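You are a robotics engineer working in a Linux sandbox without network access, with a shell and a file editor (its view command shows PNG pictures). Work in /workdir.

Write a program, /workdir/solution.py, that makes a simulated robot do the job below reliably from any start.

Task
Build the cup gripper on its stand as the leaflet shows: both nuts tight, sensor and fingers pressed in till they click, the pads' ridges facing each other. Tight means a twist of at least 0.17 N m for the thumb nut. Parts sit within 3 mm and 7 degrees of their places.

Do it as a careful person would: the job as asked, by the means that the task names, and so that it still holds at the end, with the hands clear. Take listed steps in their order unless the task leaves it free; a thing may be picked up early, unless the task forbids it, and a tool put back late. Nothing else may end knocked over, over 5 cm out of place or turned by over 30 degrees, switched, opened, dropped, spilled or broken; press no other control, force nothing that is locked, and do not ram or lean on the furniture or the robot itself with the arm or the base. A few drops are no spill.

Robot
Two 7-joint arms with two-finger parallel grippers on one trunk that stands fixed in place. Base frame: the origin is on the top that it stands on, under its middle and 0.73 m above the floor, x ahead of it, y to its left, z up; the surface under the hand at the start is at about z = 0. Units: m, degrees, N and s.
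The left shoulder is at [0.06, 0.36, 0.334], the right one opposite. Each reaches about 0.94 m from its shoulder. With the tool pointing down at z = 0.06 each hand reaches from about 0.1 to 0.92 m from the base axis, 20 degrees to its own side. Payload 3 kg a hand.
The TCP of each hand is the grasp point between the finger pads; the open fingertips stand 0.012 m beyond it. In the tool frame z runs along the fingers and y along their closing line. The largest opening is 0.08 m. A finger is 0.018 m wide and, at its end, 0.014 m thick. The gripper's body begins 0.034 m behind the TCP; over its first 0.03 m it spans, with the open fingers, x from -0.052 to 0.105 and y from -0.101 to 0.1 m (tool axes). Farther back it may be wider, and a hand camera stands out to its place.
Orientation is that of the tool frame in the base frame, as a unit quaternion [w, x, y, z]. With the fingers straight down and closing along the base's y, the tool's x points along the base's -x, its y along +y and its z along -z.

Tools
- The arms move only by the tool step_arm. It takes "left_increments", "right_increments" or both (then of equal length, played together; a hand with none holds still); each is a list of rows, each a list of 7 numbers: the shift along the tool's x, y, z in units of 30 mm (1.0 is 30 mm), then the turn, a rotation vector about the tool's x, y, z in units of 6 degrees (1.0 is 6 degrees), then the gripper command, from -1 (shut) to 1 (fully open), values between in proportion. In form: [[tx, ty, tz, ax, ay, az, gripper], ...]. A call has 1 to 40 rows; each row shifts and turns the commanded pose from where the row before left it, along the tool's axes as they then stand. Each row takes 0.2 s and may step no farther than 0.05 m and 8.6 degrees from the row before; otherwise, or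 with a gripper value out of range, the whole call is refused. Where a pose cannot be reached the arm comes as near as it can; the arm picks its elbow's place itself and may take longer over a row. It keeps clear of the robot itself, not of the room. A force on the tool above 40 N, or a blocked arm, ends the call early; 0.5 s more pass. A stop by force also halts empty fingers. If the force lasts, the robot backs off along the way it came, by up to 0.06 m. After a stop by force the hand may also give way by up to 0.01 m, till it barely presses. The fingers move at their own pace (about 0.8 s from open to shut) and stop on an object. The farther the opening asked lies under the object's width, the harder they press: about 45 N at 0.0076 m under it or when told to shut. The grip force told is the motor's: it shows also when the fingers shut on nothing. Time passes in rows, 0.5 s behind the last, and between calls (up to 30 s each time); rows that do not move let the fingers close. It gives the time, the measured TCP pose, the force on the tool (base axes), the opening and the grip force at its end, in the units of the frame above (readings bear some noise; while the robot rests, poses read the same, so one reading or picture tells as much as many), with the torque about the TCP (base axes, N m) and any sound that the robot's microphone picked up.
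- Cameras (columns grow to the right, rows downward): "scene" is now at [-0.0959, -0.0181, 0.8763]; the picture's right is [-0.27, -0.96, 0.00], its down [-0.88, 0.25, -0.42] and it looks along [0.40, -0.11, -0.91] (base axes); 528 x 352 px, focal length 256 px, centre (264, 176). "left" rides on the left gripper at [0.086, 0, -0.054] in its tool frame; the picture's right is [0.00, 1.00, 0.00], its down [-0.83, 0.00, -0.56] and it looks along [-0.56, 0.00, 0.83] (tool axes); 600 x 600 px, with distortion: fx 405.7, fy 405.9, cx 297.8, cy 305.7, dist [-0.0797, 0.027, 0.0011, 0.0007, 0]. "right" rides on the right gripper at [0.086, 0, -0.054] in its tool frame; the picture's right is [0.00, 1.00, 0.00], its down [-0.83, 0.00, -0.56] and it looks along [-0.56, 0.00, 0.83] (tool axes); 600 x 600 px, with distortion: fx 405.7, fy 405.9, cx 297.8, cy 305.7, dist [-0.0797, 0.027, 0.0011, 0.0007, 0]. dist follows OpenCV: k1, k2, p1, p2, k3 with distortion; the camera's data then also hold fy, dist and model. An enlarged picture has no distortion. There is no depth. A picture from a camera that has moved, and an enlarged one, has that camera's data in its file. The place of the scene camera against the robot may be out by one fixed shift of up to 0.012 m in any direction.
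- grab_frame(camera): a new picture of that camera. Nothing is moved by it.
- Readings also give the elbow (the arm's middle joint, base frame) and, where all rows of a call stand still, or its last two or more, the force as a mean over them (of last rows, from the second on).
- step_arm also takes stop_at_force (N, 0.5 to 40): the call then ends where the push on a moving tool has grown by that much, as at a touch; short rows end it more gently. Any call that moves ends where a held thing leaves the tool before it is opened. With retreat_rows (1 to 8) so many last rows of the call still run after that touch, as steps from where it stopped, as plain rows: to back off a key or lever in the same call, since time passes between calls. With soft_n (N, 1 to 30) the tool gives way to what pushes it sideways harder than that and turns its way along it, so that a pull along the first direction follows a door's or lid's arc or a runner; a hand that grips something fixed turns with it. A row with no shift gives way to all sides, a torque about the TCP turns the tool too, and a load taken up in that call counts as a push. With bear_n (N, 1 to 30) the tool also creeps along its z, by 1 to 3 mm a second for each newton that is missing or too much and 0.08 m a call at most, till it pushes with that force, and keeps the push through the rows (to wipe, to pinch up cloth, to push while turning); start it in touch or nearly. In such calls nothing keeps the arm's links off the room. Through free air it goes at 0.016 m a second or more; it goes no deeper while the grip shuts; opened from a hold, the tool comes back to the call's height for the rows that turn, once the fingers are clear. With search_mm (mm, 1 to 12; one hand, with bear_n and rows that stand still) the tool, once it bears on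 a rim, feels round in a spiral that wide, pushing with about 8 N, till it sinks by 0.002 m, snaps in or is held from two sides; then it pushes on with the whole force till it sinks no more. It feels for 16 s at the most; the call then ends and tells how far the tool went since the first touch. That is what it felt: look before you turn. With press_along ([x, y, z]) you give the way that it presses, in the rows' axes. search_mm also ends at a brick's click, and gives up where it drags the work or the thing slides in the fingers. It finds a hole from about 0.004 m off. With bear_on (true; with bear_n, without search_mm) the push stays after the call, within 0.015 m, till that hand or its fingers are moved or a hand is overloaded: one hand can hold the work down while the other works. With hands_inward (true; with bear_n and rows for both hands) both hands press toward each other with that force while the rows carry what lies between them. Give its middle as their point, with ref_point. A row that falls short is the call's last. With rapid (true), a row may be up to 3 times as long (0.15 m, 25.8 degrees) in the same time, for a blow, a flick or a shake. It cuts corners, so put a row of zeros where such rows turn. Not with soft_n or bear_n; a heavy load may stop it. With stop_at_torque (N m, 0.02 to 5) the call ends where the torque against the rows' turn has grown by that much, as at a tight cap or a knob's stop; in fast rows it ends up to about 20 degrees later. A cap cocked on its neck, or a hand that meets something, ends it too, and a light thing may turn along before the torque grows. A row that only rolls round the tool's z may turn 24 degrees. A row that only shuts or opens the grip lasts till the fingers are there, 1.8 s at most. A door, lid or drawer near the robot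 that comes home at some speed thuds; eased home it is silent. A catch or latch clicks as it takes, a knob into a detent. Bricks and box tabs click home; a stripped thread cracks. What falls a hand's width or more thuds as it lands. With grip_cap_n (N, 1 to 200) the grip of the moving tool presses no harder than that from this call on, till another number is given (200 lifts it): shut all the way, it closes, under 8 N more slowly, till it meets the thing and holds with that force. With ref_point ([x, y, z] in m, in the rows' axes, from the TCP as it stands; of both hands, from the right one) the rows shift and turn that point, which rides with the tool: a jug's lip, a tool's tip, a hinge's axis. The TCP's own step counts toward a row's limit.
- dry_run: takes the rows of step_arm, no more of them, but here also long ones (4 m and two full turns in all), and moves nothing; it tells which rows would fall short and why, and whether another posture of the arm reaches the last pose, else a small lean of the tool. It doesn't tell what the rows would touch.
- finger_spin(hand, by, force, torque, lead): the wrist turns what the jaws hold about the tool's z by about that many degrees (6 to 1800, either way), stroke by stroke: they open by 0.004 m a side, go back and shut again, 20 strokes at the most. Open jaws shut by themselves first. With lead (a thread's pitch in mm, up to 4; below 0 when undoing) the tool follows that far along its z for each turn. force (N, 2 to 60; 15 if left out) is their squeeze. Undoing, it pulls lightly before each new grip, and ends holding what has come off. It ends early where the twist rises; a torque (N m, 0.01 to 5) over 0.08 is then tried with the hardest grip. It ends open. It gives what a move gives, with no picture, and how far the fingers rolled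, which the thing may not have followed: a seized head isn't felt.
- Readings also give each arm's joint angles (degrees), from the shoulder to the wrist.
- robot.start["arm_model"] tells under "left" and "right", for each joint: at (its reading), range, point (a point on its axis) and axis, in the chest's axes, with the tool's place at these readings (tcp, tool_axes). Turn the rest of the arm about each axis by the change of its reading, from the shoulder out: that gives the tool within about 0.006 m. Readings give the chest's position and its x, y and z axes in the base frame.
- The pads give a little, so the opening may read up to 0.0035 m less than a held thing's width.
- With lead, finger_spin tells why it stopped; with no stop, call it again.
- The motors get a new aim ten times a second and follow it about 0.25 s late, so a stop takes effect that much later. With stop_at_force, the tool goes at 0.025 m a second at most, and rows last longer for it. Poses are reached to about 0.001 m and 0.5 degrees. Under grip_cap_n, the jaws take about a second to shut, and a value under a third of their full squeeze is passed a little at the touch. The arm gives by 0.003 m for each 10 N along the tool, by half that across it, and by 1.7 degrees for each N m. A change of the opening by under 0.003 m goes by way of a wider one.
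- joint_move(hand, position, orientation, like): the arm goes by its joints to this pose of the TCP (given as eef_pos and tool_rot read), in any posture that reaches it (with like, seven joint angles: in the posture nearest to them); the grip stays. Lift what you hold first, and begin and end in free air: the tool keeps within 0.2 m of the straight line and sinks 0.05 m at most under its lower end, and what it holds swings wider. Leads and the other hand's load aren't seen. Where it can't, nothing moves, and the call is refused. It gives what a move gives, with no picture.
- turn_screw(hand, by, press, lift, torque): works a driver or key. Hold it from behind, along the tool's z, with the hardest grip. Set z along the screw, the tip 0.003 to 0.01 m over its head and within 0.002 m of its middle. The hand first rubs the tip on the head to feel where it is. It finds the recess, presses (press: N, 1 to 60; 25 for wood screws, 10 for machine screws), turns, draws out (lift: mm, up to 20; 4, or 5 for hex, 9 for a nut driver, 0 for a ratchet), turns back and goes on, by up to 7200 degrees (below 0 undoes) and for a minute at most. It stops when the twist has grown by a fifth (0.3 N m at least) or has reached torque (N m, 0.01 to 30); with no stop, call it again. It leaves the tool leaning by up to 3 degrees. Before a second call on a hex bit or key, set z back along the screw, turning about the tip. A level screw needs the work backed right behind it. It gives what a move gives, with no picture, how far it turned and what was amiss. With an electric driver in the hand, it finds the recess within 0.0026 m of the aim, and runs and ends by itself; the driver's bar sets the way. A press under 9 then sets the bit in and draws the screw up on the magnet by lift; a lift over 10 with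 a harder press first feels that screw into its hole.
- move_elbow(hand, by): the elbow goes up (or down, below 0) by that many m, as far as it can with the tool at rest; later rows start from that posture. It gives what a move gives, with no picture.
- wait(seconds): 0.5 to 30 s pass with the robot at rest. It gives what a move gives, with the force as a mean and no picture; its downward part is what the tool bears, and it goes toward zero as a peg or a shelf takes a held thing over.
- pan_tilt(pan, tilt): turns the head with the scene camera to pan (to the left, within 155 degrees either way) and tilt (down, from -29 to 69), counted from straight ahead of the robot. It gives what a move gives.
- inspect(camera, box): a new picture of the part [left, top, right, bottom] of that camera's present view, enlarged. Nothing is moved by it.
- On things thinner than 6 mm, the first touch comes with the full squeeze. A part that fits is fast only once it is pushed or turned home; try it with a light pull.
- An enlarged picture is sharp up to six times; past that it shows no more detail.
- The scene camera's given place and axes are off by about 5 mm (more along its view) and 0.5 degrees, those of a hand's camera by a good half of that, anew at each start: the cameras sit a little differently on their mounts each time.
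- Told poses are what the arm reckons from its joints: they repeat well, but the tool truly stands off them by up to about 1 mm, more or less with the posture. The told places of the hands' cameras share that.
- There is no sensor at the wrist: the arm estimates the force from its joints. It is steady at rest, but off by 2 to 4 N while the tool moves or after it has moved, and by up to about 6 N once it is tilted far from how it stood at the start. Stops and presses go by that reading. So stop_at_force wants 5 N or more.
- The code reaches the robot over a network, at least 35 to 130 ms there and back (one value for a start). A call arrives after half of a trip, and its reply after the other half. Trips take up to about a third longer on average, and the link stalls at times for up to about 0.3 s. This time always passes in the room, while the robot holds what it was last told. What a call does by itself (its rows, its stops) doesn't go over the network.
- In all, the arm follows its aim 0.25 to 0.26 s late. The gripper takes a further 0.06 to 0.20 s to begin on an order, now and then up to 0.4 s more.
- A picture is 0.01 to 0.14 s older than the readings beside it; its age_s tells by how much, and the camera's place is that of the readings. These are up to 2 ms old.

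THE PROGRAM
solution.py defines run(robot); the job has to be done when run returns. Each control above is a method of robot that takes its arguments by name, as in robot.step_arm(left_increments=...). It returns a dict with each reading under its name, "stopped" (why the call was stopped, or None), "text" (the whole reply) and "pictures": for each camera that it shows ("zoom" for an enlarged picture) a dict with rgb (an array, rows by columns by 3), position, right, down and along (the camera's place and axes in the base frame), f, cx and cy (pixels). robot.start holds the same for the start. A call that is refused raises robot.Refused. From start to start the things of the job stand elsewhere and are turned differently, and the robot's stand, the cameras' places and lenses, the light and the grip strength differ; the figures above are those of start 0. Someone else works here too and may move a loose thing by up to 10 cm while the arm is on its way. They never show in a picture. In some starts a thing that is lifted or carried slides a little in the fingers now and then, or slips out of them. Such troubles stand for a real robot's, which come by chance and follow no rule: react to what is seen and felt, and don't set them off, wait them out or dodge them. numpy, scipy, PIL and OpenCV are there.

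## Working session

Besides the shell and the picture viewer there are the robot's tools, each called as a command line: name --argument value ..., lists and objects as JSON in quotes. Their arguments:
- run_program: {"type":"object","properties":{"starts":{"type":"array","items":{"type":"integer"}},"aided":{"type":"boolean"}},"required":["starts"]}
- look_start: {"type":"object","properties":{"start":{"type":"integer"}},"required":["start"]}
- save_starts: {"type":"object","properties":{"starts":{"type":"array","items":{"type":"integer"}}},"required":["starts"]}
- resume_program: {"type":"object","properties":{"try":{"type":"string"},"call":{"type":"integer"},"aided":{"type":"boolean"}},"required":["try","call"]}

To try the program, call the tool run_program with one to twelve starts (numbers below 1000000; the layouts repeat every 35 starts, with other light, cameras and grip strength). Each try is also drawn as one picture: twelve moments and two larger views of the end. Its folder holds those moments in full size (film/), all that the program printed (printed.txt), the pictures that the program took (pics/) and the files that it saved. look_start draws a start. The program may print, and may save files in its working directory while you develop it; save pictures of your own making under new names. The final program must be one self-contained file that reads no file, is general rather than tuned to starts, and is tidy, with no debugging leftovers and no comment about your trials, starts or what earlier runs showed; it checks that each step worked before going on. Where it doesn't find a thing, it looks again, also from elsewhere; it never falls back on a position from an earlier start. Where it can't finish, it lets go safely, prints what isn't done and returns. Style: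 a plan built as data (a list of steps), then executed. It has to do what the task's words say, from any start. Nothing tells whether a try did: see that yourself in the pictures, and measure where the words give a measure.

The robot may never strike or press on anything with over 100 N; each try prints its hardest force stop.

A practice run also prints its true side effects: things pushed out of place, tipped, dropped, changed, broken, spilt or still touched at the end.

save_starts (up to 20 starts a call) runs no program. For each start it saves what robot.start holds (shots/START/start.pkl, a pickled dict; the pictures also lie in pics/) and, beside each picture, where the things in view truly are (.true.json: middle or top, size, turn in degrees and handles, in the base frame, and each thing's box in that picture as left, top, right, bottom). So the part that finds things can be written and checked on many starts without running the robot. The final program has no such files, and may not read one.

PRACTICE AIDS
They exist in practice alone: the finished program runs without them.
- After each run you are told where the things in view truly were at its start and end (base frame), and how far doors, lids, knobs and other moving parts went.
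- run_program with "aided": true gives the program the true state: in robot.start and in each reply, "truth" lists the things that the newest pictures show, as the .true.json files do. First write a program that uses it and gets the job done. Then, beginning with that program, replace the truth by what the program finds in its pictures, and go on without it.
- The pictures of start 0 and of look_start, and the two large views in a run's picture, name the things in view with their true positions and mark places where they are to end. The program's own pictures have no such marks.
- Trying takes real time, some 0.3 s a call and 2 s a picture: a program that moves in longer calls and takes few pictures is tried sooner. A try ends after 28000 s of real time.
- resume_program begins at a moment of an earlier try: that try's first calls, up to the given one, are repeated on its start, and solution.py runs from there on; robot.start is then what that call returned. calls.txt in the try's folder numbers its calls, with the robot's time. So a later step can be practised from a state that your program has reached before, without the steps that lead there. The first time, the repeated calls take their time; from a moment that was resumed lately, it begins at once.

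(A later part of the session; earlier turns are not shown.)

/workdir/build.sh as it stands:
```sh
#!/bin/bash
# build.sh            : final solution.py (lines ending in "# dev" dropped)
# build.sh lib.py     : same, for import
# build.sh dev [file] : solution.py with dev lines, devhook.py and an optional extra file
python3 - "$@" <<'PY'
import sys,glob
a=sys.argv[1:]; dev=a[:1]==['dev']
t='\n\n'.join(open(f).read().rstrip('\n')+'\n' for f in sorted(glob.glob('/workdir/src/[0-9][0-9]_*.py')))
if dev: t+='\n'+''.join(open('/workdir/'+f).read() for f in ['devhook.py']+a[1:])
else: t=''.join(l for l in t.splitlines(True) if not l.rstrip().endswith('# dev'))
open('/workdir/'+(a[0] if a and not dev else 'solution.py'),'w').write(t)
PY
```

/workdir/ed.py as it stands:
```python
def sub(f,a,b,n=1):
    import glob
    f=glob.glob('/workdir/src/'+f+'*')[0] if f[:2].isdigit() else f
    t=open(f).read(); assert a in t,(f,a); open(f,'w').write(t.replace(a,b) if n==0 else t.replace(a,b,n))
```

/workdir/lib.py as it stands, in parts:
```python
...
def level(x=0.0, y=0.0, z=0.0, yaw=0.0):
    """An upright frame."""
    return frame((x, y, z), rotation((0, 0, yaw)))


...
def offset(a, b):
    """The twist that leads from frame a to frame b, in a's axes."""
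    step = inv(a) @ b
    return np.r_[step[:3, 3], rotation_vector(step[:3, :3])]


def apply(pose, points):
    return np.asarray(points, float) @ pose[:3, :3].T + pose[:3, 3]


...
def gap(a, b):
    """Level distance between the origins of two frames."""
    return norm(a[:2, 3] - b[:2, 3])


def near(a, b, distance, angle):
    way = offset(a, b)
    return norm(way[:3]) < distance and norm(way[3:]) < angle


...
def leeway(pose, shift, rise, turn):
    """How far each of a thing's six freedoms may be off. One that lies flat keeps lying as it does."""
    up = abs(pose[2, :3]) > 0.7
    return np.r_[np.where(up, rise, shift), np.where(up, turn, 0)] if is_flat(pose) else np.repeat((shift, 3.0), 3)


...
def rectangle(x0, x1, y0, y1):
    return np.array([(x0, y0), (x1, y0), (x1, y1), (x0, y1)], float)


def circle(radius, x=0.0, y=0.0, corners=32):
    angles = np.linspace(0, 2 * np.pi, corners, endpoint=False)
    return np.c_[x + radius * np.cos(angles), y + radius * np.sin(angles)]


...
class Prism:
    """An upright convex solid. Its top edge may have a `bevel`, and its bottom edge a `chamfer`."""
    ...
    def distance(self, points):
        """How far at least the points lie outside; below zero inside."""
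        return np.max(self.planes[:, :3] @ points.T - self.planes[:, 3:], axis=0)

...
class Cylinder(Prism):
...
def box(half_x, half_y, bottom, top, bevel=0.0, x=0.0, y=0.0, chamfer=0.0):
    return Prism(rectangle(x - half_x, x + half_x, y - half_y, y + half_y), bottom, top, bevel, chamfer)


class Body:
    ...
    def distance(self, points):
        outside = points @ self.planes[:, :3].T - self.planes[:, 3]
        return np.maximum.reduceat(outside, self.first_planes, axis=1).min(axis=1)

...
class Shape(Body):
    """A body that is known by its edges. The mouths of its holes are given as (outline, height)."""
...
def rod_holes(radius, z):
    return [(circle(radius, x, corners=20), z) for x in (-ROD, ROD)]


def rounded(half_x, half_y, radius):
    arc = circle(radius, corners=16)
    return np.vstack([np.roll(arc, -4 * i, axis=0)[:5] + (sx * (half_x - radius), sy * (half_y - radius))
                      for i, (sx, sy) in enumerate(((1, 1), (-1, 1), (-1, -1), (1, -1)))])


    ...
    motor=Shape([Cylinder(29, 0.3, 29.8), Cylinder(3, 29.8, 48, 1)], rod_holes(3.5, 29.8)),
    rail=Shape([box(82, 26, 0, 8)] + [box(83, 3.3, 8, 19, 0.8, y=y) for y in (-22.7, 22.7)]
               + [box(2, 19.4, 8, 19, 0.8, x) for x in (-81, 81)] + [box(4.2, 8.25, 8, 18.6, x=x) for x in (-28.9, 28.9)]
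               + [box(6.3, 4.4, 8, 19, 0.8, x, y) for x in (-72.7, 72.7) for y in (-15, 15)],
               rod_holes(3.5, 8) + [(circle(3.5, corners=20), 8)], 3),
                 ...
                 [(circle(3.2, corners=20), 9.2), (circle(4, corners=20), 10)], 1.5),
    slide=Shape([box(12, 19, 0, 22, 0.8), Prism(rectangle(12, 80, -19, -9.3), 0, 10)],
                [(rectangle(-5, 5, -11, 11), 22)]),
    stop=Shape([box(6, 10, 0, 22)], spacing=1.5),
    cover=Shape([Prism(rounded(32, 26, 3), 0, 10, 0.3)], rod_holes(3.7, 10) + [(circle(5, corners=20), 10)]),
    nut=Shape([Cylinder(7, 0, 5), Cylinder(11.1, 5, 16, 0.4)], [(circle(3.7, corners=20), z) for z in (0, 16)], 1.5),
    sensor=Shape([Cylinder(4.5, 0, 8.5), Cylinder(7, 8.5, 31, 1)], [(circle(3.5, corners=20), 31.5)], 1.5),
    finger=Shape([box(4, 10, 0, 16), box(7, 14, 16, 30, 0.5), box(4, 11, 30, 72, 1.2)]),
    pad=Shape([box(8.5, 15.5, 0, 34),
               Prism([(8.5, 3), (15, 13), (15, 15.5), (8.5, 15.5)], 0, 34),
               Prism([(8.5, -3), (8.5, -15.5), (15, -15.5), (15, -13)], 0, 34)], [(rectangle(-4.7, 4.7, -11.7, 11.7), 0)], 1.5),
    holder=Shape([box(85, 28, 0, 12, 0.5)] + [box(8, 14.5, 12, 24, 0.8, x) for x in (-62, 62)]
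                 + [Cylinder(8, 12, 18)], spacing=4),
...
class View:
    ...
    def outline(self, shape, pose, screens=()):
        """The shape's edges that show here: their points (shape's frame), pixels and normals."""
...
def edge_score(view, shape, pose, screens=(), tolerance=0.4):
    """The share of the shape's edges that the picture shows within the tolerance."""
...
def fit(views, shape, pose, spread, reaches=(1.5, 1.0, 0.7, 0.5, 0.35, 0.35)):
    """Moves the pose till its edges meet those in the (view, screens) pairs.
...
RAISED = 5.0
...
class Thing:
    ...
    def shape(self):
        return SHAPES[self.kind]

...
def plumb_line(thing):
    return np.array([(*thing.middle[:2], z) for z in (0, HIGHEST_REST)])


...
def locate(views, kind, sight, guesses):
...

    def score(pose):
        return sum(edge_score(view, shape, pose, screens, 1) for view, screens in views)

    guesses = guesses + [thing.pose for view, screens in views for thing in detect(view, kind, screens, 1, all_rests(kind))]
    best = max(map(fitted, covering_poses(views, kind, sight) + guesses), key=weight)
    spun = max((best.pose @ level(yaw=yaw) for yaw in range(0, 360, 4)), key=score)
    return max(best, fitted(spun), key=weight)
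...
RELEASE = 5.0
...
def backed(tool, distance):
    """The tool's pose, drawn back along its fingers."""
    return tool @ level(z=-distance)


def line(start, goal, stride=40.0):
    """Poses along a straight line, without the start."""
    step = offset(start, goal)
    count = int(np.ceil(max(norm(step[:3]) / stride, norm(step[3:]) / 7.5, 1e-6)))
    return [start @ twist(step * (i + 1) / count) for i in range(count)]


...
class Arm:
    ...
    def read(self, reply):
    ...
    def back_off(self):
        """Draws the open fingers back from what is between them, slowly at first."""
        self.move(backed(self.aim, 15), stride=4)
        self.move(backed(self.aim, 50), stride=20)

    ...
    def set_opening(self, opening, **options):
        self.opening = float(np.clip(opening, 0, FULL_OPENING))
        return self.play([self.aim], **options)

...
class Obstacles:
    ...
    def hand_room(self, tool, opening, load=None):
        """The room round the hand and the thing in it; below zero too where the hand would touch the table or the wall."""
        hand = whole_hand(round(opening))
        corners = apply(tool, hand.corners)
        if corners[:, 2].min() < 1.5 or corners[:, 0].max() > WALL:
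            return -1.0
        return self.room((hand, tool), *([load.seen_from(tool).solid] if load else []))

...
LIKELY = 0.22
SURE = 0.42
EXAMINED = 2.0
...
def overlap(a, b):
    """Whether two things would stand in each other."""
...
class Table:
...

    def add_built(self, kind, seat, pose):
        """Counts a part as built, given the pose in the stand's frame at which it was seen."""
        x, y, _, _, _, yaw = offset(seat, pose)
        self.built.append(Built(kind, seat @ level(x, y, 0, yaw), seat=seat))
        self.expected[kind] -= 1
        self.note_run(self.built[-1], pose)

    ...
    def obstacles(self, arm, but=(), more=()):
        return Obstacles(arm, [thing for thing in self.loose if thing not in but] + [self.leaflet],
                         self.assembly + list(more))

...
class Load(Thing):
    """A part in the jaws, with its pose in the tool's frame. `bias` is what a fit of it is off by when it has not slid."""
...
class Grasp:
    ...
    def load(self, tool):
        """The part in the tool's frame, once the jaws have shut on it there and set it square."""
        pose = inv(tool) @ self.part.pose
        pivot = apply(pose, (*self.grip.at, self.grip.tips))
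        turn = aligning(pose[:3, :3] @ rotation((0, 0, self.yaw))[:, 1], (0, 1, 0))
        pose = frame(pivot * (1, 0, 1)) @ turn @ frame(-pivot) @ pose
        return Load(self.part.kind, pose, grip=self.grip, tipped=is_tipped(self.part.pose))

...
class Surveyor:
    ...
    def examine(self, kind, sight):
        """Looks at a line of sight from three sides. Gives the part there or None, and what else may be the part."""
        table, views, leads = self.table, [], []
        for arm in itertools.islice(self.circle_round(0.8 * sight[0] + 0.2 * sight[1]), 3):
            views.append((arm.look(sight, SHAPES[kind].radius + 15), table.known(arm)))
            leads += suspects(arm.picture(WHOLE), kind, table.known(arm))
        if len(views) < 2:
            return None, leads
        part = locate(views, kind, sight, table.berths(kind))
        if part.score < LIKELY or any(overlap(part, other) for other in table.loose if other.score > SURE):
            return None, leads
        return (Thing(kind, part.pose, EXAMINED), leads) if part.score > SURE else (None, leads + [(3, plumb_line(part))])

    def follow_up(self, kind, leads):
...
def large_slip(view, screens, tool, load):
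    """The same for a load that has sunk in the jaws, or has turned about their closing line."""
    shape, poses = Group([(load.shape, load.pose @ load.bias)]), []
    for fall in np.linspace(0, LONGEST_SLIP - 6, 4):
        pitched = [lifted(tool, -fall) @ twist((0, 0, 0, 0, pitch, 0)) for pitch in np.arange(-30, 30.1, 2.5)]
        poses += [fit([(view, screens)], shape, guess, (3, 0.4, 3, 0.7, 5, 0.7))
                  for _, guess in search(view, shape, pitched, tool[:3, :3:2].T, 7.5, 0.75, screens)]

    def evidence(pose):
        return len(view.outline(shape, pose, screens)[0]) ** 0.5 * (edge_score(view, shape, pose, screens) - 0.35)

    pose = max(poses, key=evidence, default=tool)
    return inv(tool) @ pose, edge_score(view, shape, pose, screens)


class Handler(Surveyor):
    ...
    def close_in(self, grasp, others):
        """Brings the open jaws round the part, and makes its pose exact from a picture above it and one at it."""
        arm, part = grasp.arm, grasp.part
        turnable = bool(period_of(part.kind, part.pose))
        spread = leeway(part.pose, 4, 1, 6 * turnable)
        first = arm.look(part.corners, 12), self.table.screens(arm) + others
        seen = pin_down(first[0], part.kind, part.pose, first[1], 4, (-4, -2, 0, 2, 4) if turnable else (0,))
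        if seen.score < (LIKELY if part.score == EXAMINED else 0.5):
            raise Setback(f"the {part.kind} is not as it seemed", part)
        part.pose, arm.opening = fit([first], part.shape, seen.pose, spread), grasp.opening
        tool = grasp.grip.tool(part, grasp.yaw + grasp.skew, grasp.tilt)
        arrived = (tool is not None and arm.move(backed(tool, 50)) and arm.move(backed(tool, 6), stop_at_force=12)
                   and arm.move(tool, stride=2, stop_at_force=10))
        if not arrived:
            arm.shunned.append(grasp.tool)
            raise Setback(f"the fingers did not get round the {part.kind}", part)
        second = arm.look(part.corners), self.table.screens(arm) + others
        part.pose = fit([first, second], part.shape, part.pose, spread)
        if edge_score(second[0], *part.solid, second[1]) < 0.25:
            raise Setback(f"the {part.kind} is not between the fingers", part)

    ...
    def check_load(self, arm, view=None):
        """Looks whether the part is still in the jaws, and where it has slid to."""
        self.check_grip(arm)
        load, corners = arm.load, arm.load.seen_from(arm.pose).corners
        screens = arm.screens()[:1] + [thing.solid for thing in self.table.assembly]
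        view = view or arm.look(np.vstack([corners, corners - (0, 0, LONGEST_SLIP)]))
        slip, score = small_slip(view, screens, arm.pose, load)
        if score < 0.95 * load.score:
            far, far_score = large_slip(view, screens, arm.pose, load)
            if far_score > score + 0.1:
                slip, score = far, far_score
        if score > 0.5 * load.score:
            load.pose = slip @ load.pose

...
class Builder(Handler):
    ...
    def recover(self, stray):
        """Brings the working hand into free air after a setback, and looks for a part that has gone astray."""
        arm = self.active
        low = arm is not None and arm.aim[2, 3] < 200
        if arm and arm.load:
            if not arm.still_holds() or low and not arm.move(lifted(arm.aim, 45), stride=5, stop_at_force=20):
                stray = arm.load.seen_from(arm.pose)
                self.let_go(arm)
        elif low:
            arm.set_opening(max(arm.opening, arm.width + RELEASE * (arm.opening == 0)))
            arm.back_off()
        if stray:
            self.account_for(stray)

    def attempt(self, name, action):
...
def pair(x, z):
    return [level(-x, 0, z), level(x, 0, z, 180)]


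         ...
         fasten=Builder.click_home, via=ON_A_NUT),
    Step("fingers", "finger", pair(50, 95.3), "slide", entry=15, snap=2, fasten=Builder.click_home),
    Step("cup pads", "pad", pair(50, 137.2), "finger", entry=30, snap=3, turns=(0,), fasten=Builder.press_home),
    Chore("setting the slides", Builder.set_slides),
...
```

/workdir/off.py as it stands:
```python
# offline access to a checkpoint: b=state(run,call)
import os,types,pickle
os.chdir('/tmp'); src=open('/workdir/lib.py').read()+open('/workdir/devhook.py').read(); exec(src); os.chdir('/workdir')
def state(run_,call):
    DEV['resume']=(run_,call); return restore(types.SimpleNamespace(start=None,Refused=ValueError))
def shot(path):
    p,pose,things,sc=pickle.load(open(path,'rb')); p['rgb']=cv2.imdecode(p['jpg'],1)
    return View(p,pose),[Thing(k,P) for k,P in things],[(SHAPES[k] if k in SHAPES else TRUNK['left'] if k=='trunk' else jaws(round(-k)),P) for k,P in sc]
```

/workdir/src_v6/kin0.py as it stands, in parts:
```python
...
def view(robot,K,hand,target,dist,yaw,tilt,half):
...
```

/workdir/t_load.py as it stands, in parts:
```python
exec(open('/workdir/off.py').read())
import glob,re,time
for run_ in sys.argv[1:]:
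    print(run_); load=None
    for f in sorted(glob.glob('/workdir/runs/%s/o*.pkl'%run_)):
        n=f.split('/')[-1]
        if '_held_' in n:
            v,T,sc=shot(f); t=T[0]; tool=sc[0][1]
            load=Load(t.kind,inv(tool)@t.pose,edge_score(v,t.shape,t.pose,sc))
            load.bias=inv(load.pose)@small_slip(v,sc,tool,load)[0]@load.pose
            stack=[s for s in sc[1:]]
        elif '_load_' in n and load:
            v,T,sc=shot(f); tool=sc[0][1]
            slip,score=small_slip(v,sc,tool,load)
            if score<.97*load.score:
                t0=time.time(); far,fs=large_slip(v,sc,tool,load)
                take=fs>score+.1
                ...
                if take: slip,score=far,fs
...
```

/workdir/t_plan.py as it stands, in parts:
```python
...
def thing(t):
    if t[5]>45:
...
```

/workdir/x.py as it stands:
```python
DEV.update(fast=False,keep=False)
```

```bash
cd /workdir && cat > /tmp/e5.py <<'EOF'
exec(open('/workdir/ed.py').read())
sub('20','''[box(83, 3.3, 8, 19, 0.8, y=y) for y in (-22.7, 22.7)]
               + [box(2, 19.4, 8, 19, 0.8, x) for x in (-81, 81)] + [box(4.2, 8.25, 8, 18.6, x=x) for x in (-28.9, 28.9)]
               + [box(6.3, 4.4, 8, 19, 0.8, x, y) for x in (-72.7, 72.7) for y in (-15, 15)],''','''[box(83, 3.1, 8, 19, 1.3, y=y) for y in (-22.9, 22.9)]
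               + [box(2, 19.8, 8, 19, 1.3, x) for x in (-81, 81)] + [box(4.2, 8.1, 8, 18.1, x=x) for x in (-28.9, 28.9)]
               + [box(6.3, 4.6, 8, 19, 1.3, x, y) for x in (-72.7, 72.7) for y in (-15.2, 15.2)],''')
sub('20','''    slide=Shape([box(12, 19, 0, 22, 0.8), Prism(rectangle(12, 80, -19, -9.3), 0, 10)],
                [(rectangle(-5, 5, -11, 11), 22)]),
    stop=Shape([box(6, 10, 0, 22)], spacing=1.5),
    cover=Shape([Prism(rounded(32, 26, 3), 0, 10, 0.3)], rod_holes(3.7, 10) + [(circle(5, corners=20), 10)]),
    nut=Shape([Cylinder(7, 0, 5), Cylinder(11.1, 5, 16, 0.4)], [(circle(3.7, corners=20), z) for z in (0, 16)], 1.5),
    sensor=Shape([Cylinder(4.5, 0, 8.5), Cylinder(7, 8.5, 31, 1)], [(circle(3.5, corners=20), 31.5)], 1.5),
    finger=Shape([box(4, 10, 0, 16), box(7, 14, 16, 30, 0.5), box(4, 11, 30, 72, 1.2)]),
    pad=Shape([box(8.5, 15.5, 0, 34),
               Prism([(8.5, 3), (15, 13), (15, 15.5), (8.5, 15.5)], 0, 34),
               Prism([(8.5, -3), (8.5, -15.5), (15, -15.5), (15, -13)], 0, 34)], [(rectangle(-4.7, 4.7, -11.7, 11.7), 0)], 1.5),
''','''    slide=Shape([box(12, 19.2, 0, 22, 1.5, chamfer=0.8), Prism(rectangle(12, 80.2, -19.2, -9.3), 0, 9.6, chamfer=0.3)],
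                [(rectangle(-5.25, 5.25, -11.25, 11.25), 22)]),
    stop=Shape([box(6, 10.2, 0, 22, 0.3, chamfer=1)], spacing=1.5),
    cover=Shape([Prism(rounded(32, 26, 3), 0, 10)], rod_holes(3.7, 10) + [(circle(5, corners=20), 10)]),
    nut=Shape([Cylinder(6, 0, 4.4), Cylinder(11.55, 4.4, 16, 0.4, chamfer=1)],
              [(circle(3.7, corners=20), z) for z in (0, 16)], 1.5),
    sensor=Shape([Cylinder(4.3, 0, 7.5), Cylinder(7, 7.5, 31, 1)], [(circle(4, corners=20), 31)], 1.5),
    finger=Shape([box(4, 10, 0, 14), box(6.9, 14, 14, 30, 0.5, chamfer=1), box(4, 11, 30, 72, 1.2)]),
    pad=Shape([box(8.5, 15.5, 0, 34, 0.5, chamfer=1),
               Prism([(8.5, 3), (15, 12.5), (15, 15.5), (8.5, 15.5)], 0, 34),
               Prism([(8.5, -3), (8.5, -15.5), (15, -15.5), (15, -12.5)], 0, 34)],
              [(rectangle(-4.7, 4.7, -11.7, 11.7), 0)], 1.5),
''')
sub('72','''    """The same for a load that has sunk in the jaws, or has turned about their closing line."""''','''    """The same for a load that has sunk in the jaws, or turned about their closing line. Straight down is likeliest."""''')
sub('72','''    def evidence(pose):
        return len(view.outline(shape, pose, screens)[0]) ** 0.5 * (edge_score(view, shape, pose, screens) - 0.35)

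    pose = max(poses, key=evidence, default=tool)
    return inv(tool) @ pose, edge_score(view, shape, pose, screens)
''','''    def score(pose):
        return edge_score(view, shape, pose, screens) - 0.025 * gap(tool, pose) - 0.004 * abs(offset(tool, pose)[4])

    best = max(poses, key=lambda pose: len(view.outline(shape, pose, screens)[0]) ** 0.5 * (score(pose) - 0.3), default=tool)
    return inv(tool) @ best, score(best)
''')
sub('80','pair(50, 95.3)','pair(50, 95.7)')
sub('80','pair(50, 137.2)','pair(50, 137.5)')
t=open('/workdir/t_load.py').read()
t=t.replace("            load=Load(","            t.pose=fit([(v,sc)],t.shape,t.pose,leeway(t.pose,2,.1,3))\n            load=Load(")
open('/workdir/t_load.py','w').write(t)
EOF
python3 /tmp/e5.py && ./build.sh lib.py && export OMP_NUM_THREADS=1; (timeout 560 python3 t_load.py 029_start57 029_start68 029_start52 026_start9 > /tmp/l1.txt 2>&1 &  timeout 560 python3 t_load.py 029_start55 $(ls runs | grep 026_ | grep -v start9) > /tmp/l2.txt 2>&1; wait); cat /tmp/l1.txt /tmp/l2.txt | wc -l;  cat /tmp/l1.txt /tmp/l2.txt | cut -c1-200
```

```text
115
029_start57
o046_load_disc     ref 0.96 [ 0.11  0.12 -0.26] 0.34 | far [0.01 3.77 0.14] 0.96 TAKE | was [0.04 3.76 0.08] 0.8s
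o058_load_ring     ref 0.95 [-0.27  0.27 -0.52] 0.91 | far [-0.43  0.54 -0.99] 0.91  | was [-0.18  0.21 -0.51] 0.9s
o063_load_ring     ref 0.95 [-0.38  0.22 -0.29] 0.91 | far [-0.42  0.25 -0.3 ] 0.90  | was [-0.34  0.17 -0.23] 1.0s
o065_load_ring     ref 0.95 [-0.01  0.06 -0.33] 0.89 | far [ 0.08 -0.03 -0.22] 0.90  | was [ 0.07 -0.04 -0.12] 0.9s
o072_load_motor    ref 0.95 [-0.33  0.12  0.27] 0.91 | far [-0.38  0.13  0.34] 0.91  | was [-0.28  0.1   0.28] 0.6s
o074_load_motor    ref 0.95 [-0.16  0.05 -0.06] 0.90 | far [-0.18  0.04  0.02] 0.89  | was [-0.14  0.02  0.  ] 0.7s
o111_load_slide    ref 0.82 [ 0.04 -0.05 -0.59] 0.78 | far [-0.03 -0.01 -0.47] 0.78  | was [ 0.68 -0.08 -0.73] 0.7s
o134_load_stop     ref 0.98 [ 0.19 -0.13  0.13] 0.93 | far [-1.12  0.77  0.83] 0.93  | was [ 0.49 -0.04 -0.02] 0.4s
o136_load_stop     ref 0.98 [ 0.17 -0.12 -0.06] 0.94 | far [-0.01  0.02 -0.42] 0.94  | was [ 0.37  0.03 -0.26] 0.4s
o150_load_cover    ref 0.97 [-0.2   0.2   0.06] 0.85 | far [-0.49  0.06  0.6 ] 0.90  | was [-0.34  0.05  0.09] 0.9s
o152_load_cover    ref 0.97 [-0.25  0.14 -0.2 ] 0.93 | far [-0.42  0.25 -0.27] 0.92  | was [-0.25 -0.09 -0.07] 0.9s
o197_load_nut      ref 0.92 [-0.13  0.09 -0.28] 0.84 | far [-1.69  1.1  -0.92] 0.79  | was [ 0.16 -0.1  -0.56] 0.6s
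o212_load_nut      ref 0.92 [-0.26  0.15 -0.16] 0.88 | far [-1.27  0.8  -0.39] 0.86  | was [-0.32  0.05 -0.01] 0.7s
o214_load_nut      ref 0.92 [-0.12  0.07 -0.04] 0.86 | far [-1.77  1.32  6.41] 0.81  | was [-0.14 -0.07  0.4 ] 0.6s
o223_load_sensor   ref 0.96 [ 0.09 -0.09 -0.02] 0.88 | far [ -2.53   3.33 -17.73] 0.84  | was [0.15 0.   0.02] 0.5s
o230_load_finger   ref 0.82 [ 0.09 -0.13  1.04] 0.50 | far [ 2.4  26.82  4.39] 0.82 TAKE | was [ -8.6   -5.24 -27.8 ] 0.5s
o255_load_finger   ref 0.90 [-0.14  0.03 -0.12] 0.81 | far [-0.24  1.26 -1.37] 0.78  | was [-0.33  0.03 -0.1 ] 0.6s
o393_load_pad      ref 0.93 [ 0.08 -0.    0.28] 0.89 | far [-0.14  0.13  0.32] 0.90  | was [-1.07  0.07  0.4 ] 0.7s
o401_load_pad      ref 0.93 [ 0.09 -0.    0.18] 0.89 | far [-0.01  0.06  0.21] 0.88  | was [-1.05  0.06  0.4 ] 0.6s
029_start68
o039_load_nut      ref 0.92 [-0.09  0.11  0.24] 0.89 | far [-0.46  0.36  0.07] 0.88  | was [ 0.48 -0.22 -0.71] 0.6s
o063_load_ring     ref 0.97 [ 0.01  0.03 -0.08] 0.93 | far [ 0.04  0.   -0.05] 0.93  | was [ 0.13 -0.1  -0.  ] 0.8s
o072_load_motor    ref 0.96 [-0.21  0.16 -0.03] 0.92 | far [-0.26  0.2  -0.03] 0.91  | was [-0.15  0.1   0.  ] 0.7s
o090_load_pinion   ref 0.81 [ 0.12 -0.02 -0.24] 0.77 | far [ 0.59 -0.37 -0.64] 0.76  | was [-0.13  0.04  0.43] 1.0s
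o099_load_slide    ref 0.83 [ 0.01 -0.11  0.1 ] 0.80 | far [-0.16  0.03  0.15] 0.81  | was [ 0.44 -0.21 -0.77] 0.7s
o106_load_slide    ref 0.85 [ 0.02 -0.01  0.03] 0.78 | far [-0.01  0.01  0.02] 0.78  | was [ 0.55  0.13 -0.08] 0.7s
o108_load_slide    ref 0.85 [-0.08  0.04 -0.26] 0.80 | far [-0.19  0.12 -0.29] 0.80  | was [ 0.55  0.12 -0.37] 0.7s
o140_load_cover    ref 0.97 [-0.21  0.11 -0.09] 0.93 | far [-0.47  0.03  0.36] 0.93  | was [-0.29 -0.06  0.  ] 0.9s
o142_load_cover    ref 0.97 [-0.08  0.1  -0.06] 0.93 | far [-0.21  0.19 -0.12] 0.93  | was [-0.16 -0.08  0.08] 0.9s
o151_load_nut      ref 0.91 [-0.04  0.03  0.04] 0.85 | far [-1.32  1.22  5.88] 0.84  | was [ 0.25 -0.18 -0.46] 0.7s
o160_load_nut      ref 0.93 [-0.21  0.11 -0.22] 0.84 | far [-2.    1.66  6.28] 0.82  | was [ 0.38 -0.25 -0.51] 0.7s
o169_load_sensor   ref 0.86 [ 0.1  -0.07  0.04] 0.77 | far [-0.75  0.46  0.01] 0.75  | was [-8.2   6.77 10.12] 0.5s
o179_load_sensor   ref 0.91 [ 0.06 -0.06  0.09] 0.82 | far [-0.09  0.07  0.11] 0.82  | was [ 0.31 -0.08  0.48] 0.5s
o188_load_finger   ref 0.96 [ 0.19 -0.1  -0.23] 0.88 | far [-3.8   1.84  2.18] 0.69  | was [ 0.27 -0.18 -0.26] 0.5s
o195_load_finger   ref 0.96 [-0.05 -0.03 -0.4 ] 0.92 | far [-0.12 -0.09 -0.89] 0.90  | was [-0.01 -0.12 -0.56] 0.5s
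o204_load_pad      ref 0.91 [ 0.25 -0.32 -0.34] 0.87 | far [ 0.18 -0.25 -0.24] 0.88  | was [ 0.27 -0.21 -0.37] 0.6s
o206_load_pad      ref 0.91 [0.11 0.   0.1 ] 0.84 | far [-0.    0.13  0.35] 0.84  | was [ 0.12  0.04 -0.12] 0.6s
029_start52
o039_load_stop     ref 0.97 [-0.15  0.08 -0.32] 0.56 | far [-0.75  2.66 -0.26] 0.93 TAKE | was [-3.27  4.61 -1.25] 0.5s
o048_load_nut      ref 0.95 [-0.1   0.1   0.01] 0.91 | far [-1.32  0.78  2.71] 0.86  | was [ 0.55 -0.31 -0.76] 0.7s
o089_load_pinion   ref 0.69 [ 0.06 -0.   -0.27] 0.67 | far [-5.38  4.12 -3.28] 0.56  | was [ 0.08 -0.01 -0.28] 1.2s
o091_load_pinion   ref 0.69 [ 0.07 -0.04 -0.12] 0.65 | far [-6.54  4.5  -0.21] 0.53  | was [ 0.06 -0.03 -0.13] 1.1s
o121_load_slide    ref 0.82 [-0.01  0.07 -0.08] 0.78 | far [-0.05  0.11  0.03] 0.78  | was [ 0.25 -0.11 -0.38] 0.7s
o123_load_slide    ref 0.82 [-0.05 -0.02  0.04] 0.78 | far [-0.07 -0.    0.07] 0.78  | was [ 0.33 -0.22 -0.62] 0.7s
o151_load_stop     ref 0.96 [0.07 0.03 0.39] 0.64 | far [-0.93  2.68  0.04] 0.93 TAKE | was [-2.38  3.87 -1.39] 0.5s
o177_load_cover    ref 0.86 [-0.37  0.24 -0.09] 0.77 | far [-0.86  0.34  0.66] 0.80  | was [-0.47  0.08  0.06] 0.8s
o195_load_nut      ref 0.92 [0.01 0.02 0.06] 0.86 | far [-0.29  0.21  0.06] 0.84  | was [ 0.54 -0.4  -0.65] 0.6s
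o197_load_nut      ref 0.92 [0.35 0.76 0.86] 0.83 | far [ 0.82  0.84 -1.43] 0.89  | was [ 1.27  0.2  -0.06] 0.7s
o199_load_nut      ref 0.92 [0.22 0.04 0.8 ] 0.87 | far [ 0.62 -0.05 -2.35] 0.86  | was [ 1.15 -0.61 -1.16] 0.7s
o220_load_nut      ref 0.94 [-0.13  0.13  0.26] 0.89 | far [-1.26  0.91 -0.38] 0.85  | was [ 0.42 -0.24 -0.77] 0.6s
o238_load_finger   ref 0.83 [-0.11 -0.09 -0.17] 0.75 | far [ 0.5   1.03 -2.22] 0.78  | was [-0.22  0.13  0.1 ] 0.4s
o245_load_finger   ref 0.92 [-0.09 -0.12 -0.65] 0.84 | far [-0.18 -0.22 -0.5 ] 0.79  | was [-0.26 -0.01 -0.09] 0.5s
o247_load_finger   ref 0.92 [-0.06 -0.05  0.  ] 0.84 | far [-0.06 -0.07  0.03] 0.85  | was [-0.29  0.14  0.62] 0.5s
o263_load_pad      ref 0.79 [ 0.48 -0.42 -0.46] 0.75 | far [ 0.43 -0.8  -1.91] 0.81  | was [ 0.49 -0.16  0.34] 0.5s
o265_load_pad      ref 0.79 [ 0.07 -0.22 -0.56] 0.76 | far [ 0.26 -0.62 -1.53] 0.75  | was [0.02 0.27 0.85] 0.5s
026_start9
029_start55
o055_load_disc     ref 0.98 [-0.21 -0.05 -0.3 ] 0.31 | far [-0.13  5.8   0.88] 0.96 TAKE | was [-0.09  5.75  0.98] 0.8s
o065_load_ring     ref 0.97 [-0.17  0.34 -0.42] 0.27 | far [-0.04  5.82  0.58] 0.94 TAKE | was [-0.15  6.    0.18] 0.9s
o077_load_motor    ref 0.95 [-0.06  0.07  0.03] 0.91 | far [-0.18 -0.01  0.45] 0.91  | was [ 0.03 -0.    0.08] 0.9s
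o102_load_pinion   ref 0.80 [ 0.15 -0.07 -0.21] 0.78 | far [-0.22  0.24 -0.71] 0.76  | was [ 0.17 -0.09 -0.18] 1.0s
o118_load_slide    ref 0.85 [-0.02  0.01 -0.02] 0.78 | far [-0.   -0.02  0.01] 0.80  | was [ 0.36 -0.29 -0.02] 0.7s
o120_load_slide    ref 0.85 [0.03 0.06 0.02] 0.79 | far [0.04 0.05 0.04] 0.80  | was [ 0.   -0.86 -0.16] 0.7s
o156_load_nut      ref 0.92 [-0.06  0.04 -0.11] 0.87 | far [-1.18  1.06  6.08] 0.86  | was [ 0.69 -0.34 -0.51] 0.6s
o165_load_nut      ref 0.93 [-0.04  0.05  0.23] 0.89 | far [-1.1   1.06  6.25] 0.87  | was [ 0.58 -0.33 -0.6 ] 0.6s
o174_load_sensor   ref 0.88 [-0.3   0.31 -0.17] 0.82 | far [-0.1   1.03 -7.08] 0.79  | was [ 1.27 -0.28 -0.46] 0.5s
o182_load_sensor   ref 0.69 [-0.   -0.    0.05] 0.64 | far [-0.79  1.41 -7.5 ] 0.63  | was [ 0.72  0.3  -0.61] 0.6s
o194_load_finger   ref 0.92 [ 0.07 -0.08  0.  ] 0.80 | far [-0.46  0.86 -1.64] 0.77  | was [ 0.17 -0.07 -0.14] 0.6s
o196_load_finger   ref 0.92 [-0.14 -0.01 -0.49] 0.79 | far [ 0.21  0.79 -2.4 ] 0.79  | was [0.13 0.19 0.27] 0.5s
o203_load_finger   ref 0.92 [-0.13  0.02 -0.33] 0.78 | far [-2.38  1.08  0.46] 0.71  | was [ 0.07 -0.04 -0.13] 0.6s
o205_load_finger   ref 0.92 [-0.05  0.03 -0.24] 0.85 | far [-0.51  0.95 -1.08] 0.82  | was [0.2  0.07 0.66] 0.5s
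026_start12
026_start17
026_start2
026_start22
026_start26
o039_load_disc     ref 0.97 [ 0.02  0.19 -0.46] 0.32 | far [-0.05  2.93  0.1 ] 0.96 TAKE | was [-0.02  2.87  0.22] 0.8s
o059_load_disc     ref 0.52 [-0.02 -0.05 -0.19] 0.50 | far [ 0.25 -0.39 -0.48] 0.51  | was [-0.21 -0.1  -0.46] 0.9s
o061_load_disc     ref 0.52 [-0.12 -0.31 -0.13] 0.34 | far [-0.09 -1.8   2.31] 0.53 TAKE | was [ 5.6  -8.77  0.06] 0.8s
o063_load_disc     ref 0.52 [-0.01 -0.04 -0.03] 0.50 | far [-0.36  0.25 -0.25] 0.53  | was [ 5.59 -6.92 -2.22] 0.7s
o074_load_ring     ref 0.97 [-0.07 -0.02  0.14] 0.93 | far [-0.03 -0.06  0.2 ] 0.93  | was [-0.13  0.04  0.07] 0.8s
o076_load_ring     ref 0.97 [-0.19  0.11 -0.07] 0.94 | far [-0.16  0.08 -0.01] 0.94  | was [-0.2   0.12 -0.07] 0.7s
o085_load_motor    ref 0.96 [-0.17  0.15 -0.08] 0.93 | far [-0.18  0.16 -0.07] 0.92  | was [-0.14  0.14 -0.08] 0.6s
o110_load_pinion   ref 0.83 [ 0.11 -0.07 -0.09] 0.80 | far [-0.4   0.33 -0.37] 0.79  | was [ 0.1  -0.06 -0.09] 1.0s
o142_load_slide    ref 0.80 [-0.03  0.05 -0.12] 0.73 | far [-0.05  0.07 -0.15] 0.73  | was [-0.02  0.03 -0.13] 0.7s
o144_load_slide    ref 0.80 [-0.22 -0.03 -0.33] 0.32 | far [-2.21  4.07  1.42] 0.70 TAKE | was [-2.6   4.45  0.94] 0.7s
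o185_load_stop     ref 0.98 [-0.03  0.27 -0.23] 0.50 | far [-0.21  1.79  0.36] 0.98 TAKE | was [0.68 0.15 0.18] 0.4s
o205_load_cover    ref 0.99 [-0.13  0.17 -0.29] 0.95 | far [-0.11  0.19 -0.43] 0.95  | was [-0.58 -0.12 -0.02] 0.8s
o223_load_nut      ref 0.91 [-0.04 -0.01 -0.24] 0.84 | far [-1.37  1.09  6.63] 0.85  | was [ 0.12 -0.08 -0.51] 0.7s
o238_load_nut      ref 0.93 [-0.14  0.07 -0.13] 0.80 | far [-1.62  1.4   5.97] 0.82  | was [ 0.51 -0.34 -0.47] 0.7s
026_start33
026_start5
o039_load_nut      ref 0.89 [-0.25  0.15  0.05] 0.85 | far [-2.94  2.34  5.57] 0.81  | was [-0.18  0.01  0.52] 0.7s
o073_load_motor    ref 0.96 [0.02 0.01 0.  ] 0.93 | far [-0.01  0.04 -0.01] 0.92  | was [ 0.05 -0.02  0.03] 0.7s
o091_load_pinion   ref 0.80 [ 0.09 -0.06 -0.16] 0.76 | far [ 0.06 -0.07  0.21] 0.77  | was [ 0.   -0.02 -0.19] 1.0s
o109_load_slide    ref 0.84 [ 0.04 -0.05  0.05] 0.80 | far [-0.04  0.02  0.11] 0.80  | was [ 0.29 -0.05 -0.01] 0.7s
o134_load_stop     ref 0.94 [-0.22  0.09 -0.33] 0.73 | far [-3.57  2.44 -2.37] 0.87 TAKE | was [0.51 0.01 0.01] 0.3s
o141_load_cover    ref 0.97 [-0.07  0.07  0.07] 0.88 | far [-0.32  0.25 -0.06] 0.92  | was [-0.23 -0.04  0.11] 0.9s
o143_load_cover    ref 0.97 [-0.29  0.18 -0.25] 0.93 | far [-0.34  0.21 -0.28] 0.93  | was [-0.28 -0.04 -0.07] 0.9s
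o152_load_nut      ref 0.92 [-0.19  0.18  0.14] 0.85 | far [-1.83  1.55  6.47] 0.83  | was [ 0.12 -0.08 -0.05] 0.7s
o158_load_nut      ref 0.92 [-0.35  0.22  0.11] 0.88 | far [-1.34  0.91 -0.49] 0.86  | was [-0.08  0.03 -0.14] 0.7s
o160_load_nut      ref 0.92 [-0.27  0.14 -0.06] 0.88 | far [-1.21  0.79 -0.6 ] 0.84  | was [ 0.21 -0.19 -0.2 ] 0.6s
o162_load_nut      ref 0.92 [-0.2   0.12 -0.04] 0.87 | far [-1.15  0.79 -0.84] 0.85  | was [ 0.47 -0.34 -0.22] 0.6s
o164_load_nut      ref 0.92 [-0.08  0.04 -0.08] 0.87 | far [-1.04  0.7  -0.85] 0.85  | was [ 0.66 -0.45 -0.3 ] 0.7s
o166_load_nut      ref 0.92 [ 0.01 -0.11 -0.26] 0.87 | far [-0.23  0.05 -0.5 ] 0.87  | was [ 0.76 -0.61 -0.43] 0.6s
o170_load_nut      ref 0.92 [ 0.05 -0.11 -0.44] 0.88 | far [-0.03 -0.05 -0.52] 0.89  | was [ 0.94 -0.67 -0.64] 0.6s
o172_load_nut      ref 0.92 [ 0.13 -0.1  -0.22] 0.85 | far [-0.38  0.27 -0.68] 0.86  | was [ 0.99 -0.67 -0.32] 0.6s
o174_load_nut      ref 0.92 [ 0.29 -0.2   0.26] 0.89 | far [ 0.09 -0.07  0.15] 0.88  | was [ 1.02 -0.69 -0.13] 0.6s
o176_load_nut      ref 0.92 [ 0.13  0.2  -0.09] 0.47 | far [-0.92 -3.02  6.2 ] 0.87 TAKE | was [-2.43 -2.04  5.08] 0.6s
o178_load_nut      ref 0.92 [ 0.22 -0.18  0.51] 0.85 | far [ 0.2  -0.12  0.91] 0.86  | was [-1.39  0.9  -0.85] 0.6s
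o180_load_nut      ref 0.92 [-0.18 -0.26  0.2 ] 0.82 | far [ 0.41 -0.8   3.63] 0.89  | was [-1.66  0.78 -1.05] 0.6s
o181_load_nut      ref 0.92 [-0.11  0.05 -0.04] 0.81 | far [ 0.19 -0.17  3.21] 0.88  | was [-1.46  0.99 -1.26] 0.6s
o182_load_nut      ref 0.92 [-0.22  0.09 -0.17] 0.83 | far [-0.23  0.19  3.84] 0.89  | was [-1.33  0.93 -1.18] 0.5s
o183_load_nut      ref 0.92 [-0.18  0.07 -0.21] 0.81 | far [ 0.31 -0.22  3.22] 0.91  | was [-1.11  0.83 -1.01] 0.5s
```

```bash
cd /workdir && cat > /tmp/e6.py <<'EOF'
exec(open('/workdir/ed.py').read())
sub('72','if score < 0.95 * load.score:','if score < 0.9 * load.score:')
sub('72','''        if score > 0.5 * load.score:
            load.pose = slip @ load.pose''','''        if score > 0.5 * load.score and not near(level(), slip, 0.5, 1):
            load.pose = slip @ load.pose''')
sub('72','''        if seen.score < (LIKELY if part.score == EXAMINED else 0.5):
''','''        if seen.score < (LIKELY if part.score == EXAMINED else 0.5) and edge_score(first[0], *seen.solid, first[1]) < 0.72:
''')
sub('55','''    def add_built(self, kind, seat, pose):''','''    def can_rest(self, part):
        """Whether a part could lie so: on the table or on something else, and in nothing."""
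        def distances(thing):
            return thing.shape.distance(apply(inv(thing.pose), part.cloud))

        borne = part.bottom < RAISED or any(distances(thing).min() < 4 for thing in self.loose + self.assembly)
        return (borne and np.mean(distances(self.leaflet) < 0) < 0.05
                and not any(overlap(part, thing) for thing in self.loose if thing.score > SURE))

    def add_built(self, kind, seat, pose):''')
sub('70','''        if part.score < LIKELY or any(overlap(part, other) for other in table.loose if other.score > SURE):
            return None, leads
        return (Thing(kind, part.pose, EXAMINED), leads) if part.score > SURE else (None, leads + [(3, plumb_line(part))])
''','''        if part.score < LIKELY or not table.can_rest(part):
            return None, leads
        centred = norm(np.linspace(*sight, 30) - part.middle, axis=1).min() < 30
        if part.score < (SURE if centred else 0.6):
            return None, leads + [(3, plumb_line(part))]
        return Thing(kind, part.pose, EXAMINED), leads
''')
sub('75','''        elif low:
            arm.set_opening(max(arm.opening, arm.width + RELEASE * (arm.opening == 0)))
            arm.back_off()
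''','''        elif low:
            arm.set_opening(max(arm.opening, arm.width + RELEASE * (arm.opening == 0)))
            here, behind = (self.table.obstacles(arm).hand_room(backed(arm.aim, way), arm.width) for way in (0, 50))
            if behind >= min(here, 0):
                arm.back_off()
''')
EOF
python3 /tmp/e6.py && ./build.sh lib.py && cat t_plan.py && export OMP_NUM_THREADS=1 && (timeout 500 python3 t_plan.py 0 3 5 6 14 17 > /tmp/l1.txt 2>&1 &  timeout 500 python3 t_plan.py 18 20 27 28 33 12 > /tmp/l2.txt 2>&1; wait); cat /tmp/l1.txt /tmp/l2.txt | cut -c1-260 | tail -60
```

```text
# offline walk through the plan on the true layouts: python3 t_plan.py 0 1 2 ...
import sys; from off import *
LAY=pickle.load(open('v/layouts.pkl','rb')); ST=pickle.load(open('v/stands.pkl','rb'))
LAY[0].append(('pad',73,-479,0,-19,0))
for k,v in (pickle.load(open('v/more.pkl','rb')) if os.path.exists('v/more.pkl') else {}).items(): LAY[k]+=v
LEAF=frame(axes=np.roll(np.eye(3),1,axis=0))
def thing(t):
    if t[5]>45:
        f=np.array([o[1:3] for o in cur if o[0]=='finger']).mean(0)
        return Thing(t[0],level(t[1],t[2],0,np.degrees(np.arctan2(t[2]-f[1],t[1]-f[0])))@LYING['sensor'][0]@level(z=-15.5),.8)
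    return Thing(t[0],level(t[1],t[2],t[3],t[4])@(LEAF if t[0]=='leaflet' else np.eye(4)),.8)
out=[]
def jumpto(arm,p): arm.aim=arm.pose=p; j=arm.chain.solve(p); arm.joints=arm.joints if j is None else j
Arm.can_follow=lambda s,path: True
def follow(s,path): jumpto(s,path[-1]); return True
Arm.follow=follow
class Sim(Builder):
    def look_round(s,arm): pass
    def check_load(s,arm,view=None): pass
    def take(s,g):
        tilt=np.degrees(np.arccos(min(1,-g.tool[2,2]))); s.last='%s(%d,%d)%s t%d s%d'%(g.part.kind,*g.part.pose[:2,3],g.arm.name[0],round(tilt),g.skew)
        if tilt>30: out.append(s.last)
        g.arm.load=g.load(g.tool); g.arm.opening=0; g.arm.width=g.grip.width; s.table.loose.remove(g.part); jumpto(g.arm,way_out(g.tool,g.part)[-1])
    def set_down(s,arm,tool,part):
        out.append('PUT %s->(%d,%d) z%.1f'%(s.last,*part.middle[:2],part.pose[2,2])); arm.load=None; return True
    def aim_at(s,arm,step,seat): s.go_beside(arm,step,seat); return s.table.stand@seat
    def lower(s,arm,step,seat,drop):
        if step.entry==0: out.append('perched')
        jumpto(arm,backed(lifted(seat,drop)@inv(arm.load.pose),50)); return True
    def let_go(s,arm): arm.load=None
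    def verify(s,arm,step,seat): s.table.add_built(step.kind,seat,seat)
    def attempt(s,name,action):
        try: action()
        except Setback as e:
            out.append('!%s: %s'%(name,e))
            if 'no way to take' in str(e) or 'no place' in str(e): raise
def checkpoint(*a): pass
for st in PLAN:
    if isinstance(st,Step): object.__setattr__(st,'fasten',None)
rb=types.SimpleNamespace(start=pickle.load(open('shots/0/start.pkl','rb')))
def setup(n):
    global cur
    cur=LAY[n]; b=Sim(rb,[s for s in PLAN if isinstance(s,Step)]); T=b.table; T.stand=upright(ST[n])
    TH=[thing(t) for t in cur]; T.leaflet=next((t for t in TH if t.kind=='leaflet'),Thing('leaflet',level(680,T.stand[1,3],0,-90)@LEAF)); T.loose=[t for t in TH if t.kind!='leaflet']
    if not T.of_kind('holder'): f=T.of_kind('finger'); T.loose.append(Thing('holder',level(*(f[0].pose[:2,3]+f[1].pose[:2,3])/2,0,yaw_of(f[0].pose))))
    for a in b.arms: jumpto(a,a.parking)
    return b
if __name__=='__main__':
  for n in map(int,sys.argv[1:]):
    out.clear(); t0=time.time(); b=setup(n); T=b.table
    for step in PLAN[1:]:
        if isinstance(step,Step):
            while len(T.of_kind(step.kind))<len(T.open_seats(step)): b.verify(None,step,T.open_seats(step)[0])
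        try: b.make_room() if 'room' in step.name else isinstance(step,Step) and b.add_parts(step)
        except Setback as e:
            out.append('FAIL '+step.name+' '+listing(T.of_kind(step.kind) if isinstance(step,Step) else []))
            for a in b.arms: a.load=None
            if isinstance(step,Step):
                T.loose=[t for t in T.loose if t.kind!=step.kind]
                for seat in T.open_seats(step): b.verify(None,step,seat)
    print(n,'%ds'%(time.time()-t0),' | '.join(out),flush=True)
0 26s PUT slide(258,-245)l t12 s0->(260,30) z1.0 | sensor(239,-469)r t36 s0 | pad(73,-479)r t56 s15 | PUT pad(73,-479)r t56 s15->(290,-360) z1.0
3 20s PUT cover(357,220)r t24 s0->(470,270) z1.0 | PUT rail(251,87)r t0 s0->(350,-270) z1.0
5 57s PUT nut(427,106)r t12 s0->(560,-150) z1.0
6 28s PUT pinion(341,151)r t0 s0->(290,240) z1.0 | stop(233,461)l t45 s0 | PUT stop(233,461)l t45 s0->(290,240) z1.0 | nut(115,-233)r t45 s0 | PUT nut(115,-233)r t45 s0->(290,-210) z1.0 | pad(175,-275)l t45 s0 | PUT pad(175,-275)l t45 s0->(290,-240) z1.0
14 45s PUT nut(343,-33)r t0 s0->(410,-150) z1.0 | PUT rail(261,59)r t0 s0->(290,240) z1.0 | PUT cover(502,160)l t0 s0->(470,240) z1.0 | pad(99,-200)r t45 s0 | PUT pad(99,-200)r t45 s0->(290,-180) z1.0
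17 64s PUT stop(423,-112)l t0 s0->(440,60) z1.0 | PUT nut(329,-245)l t0 s0->(410,150) z1.0 | PUT slide(127,-18)r t0 s0->(200,0) z1.0 | PUT slide(142,-224)l t22 s0->(200,-29) z1.0 | PUT sensor(524,-59)l t0 s0->(470,60) z1.0 | PUT cover(512,-53)l t0 s0->(320,60)
18 40s PUT stop(358,152)r t0 s0->(470,270) z1.0 | PUT slide(337,-83)l t24 s0->(320,-150) z1.0 | PUT sensor(470,-208)l t0 s0->(530,-270) z0.0 | sensor(518,-259)r t45 s0 | perched
20 19s PUT rail(170,200)r t12 s0->(200,120) z1.0 | sensor(525,-407)r t45 s0 | perched
27 13s PUT stop(527,280)l t12 s0->(470,330) z1.0 | PUT cover(486,159)l t12 s0->(290,-60) z1.0
28 43s PUT sensor(349,74)r t0 s0->(530,60) z1.0
33 30s PUT nut(360,51)r t0 s0->(500,0) z1.0 | slide(556,-73)l t36 s0 | PUT slide(556,-73)l t36 s0->(260,-180) z1.0
12 106s PUT sensor(407,-112)l t0 s0->(350,60) z1.0 | PUT slide(429,-234)r t12 s0->(470,29) z1.0 | PUT nut(288,-200)l t12 s0->(440,30) z1.0
```

```bash
cd /workdir && rm -rf src_v6 && cp -r src src_v7 && ./build.sh dev x.py && python3 -c "import ast;ast.parse(open('solution.py').read())"
```

```text
(no output)
```

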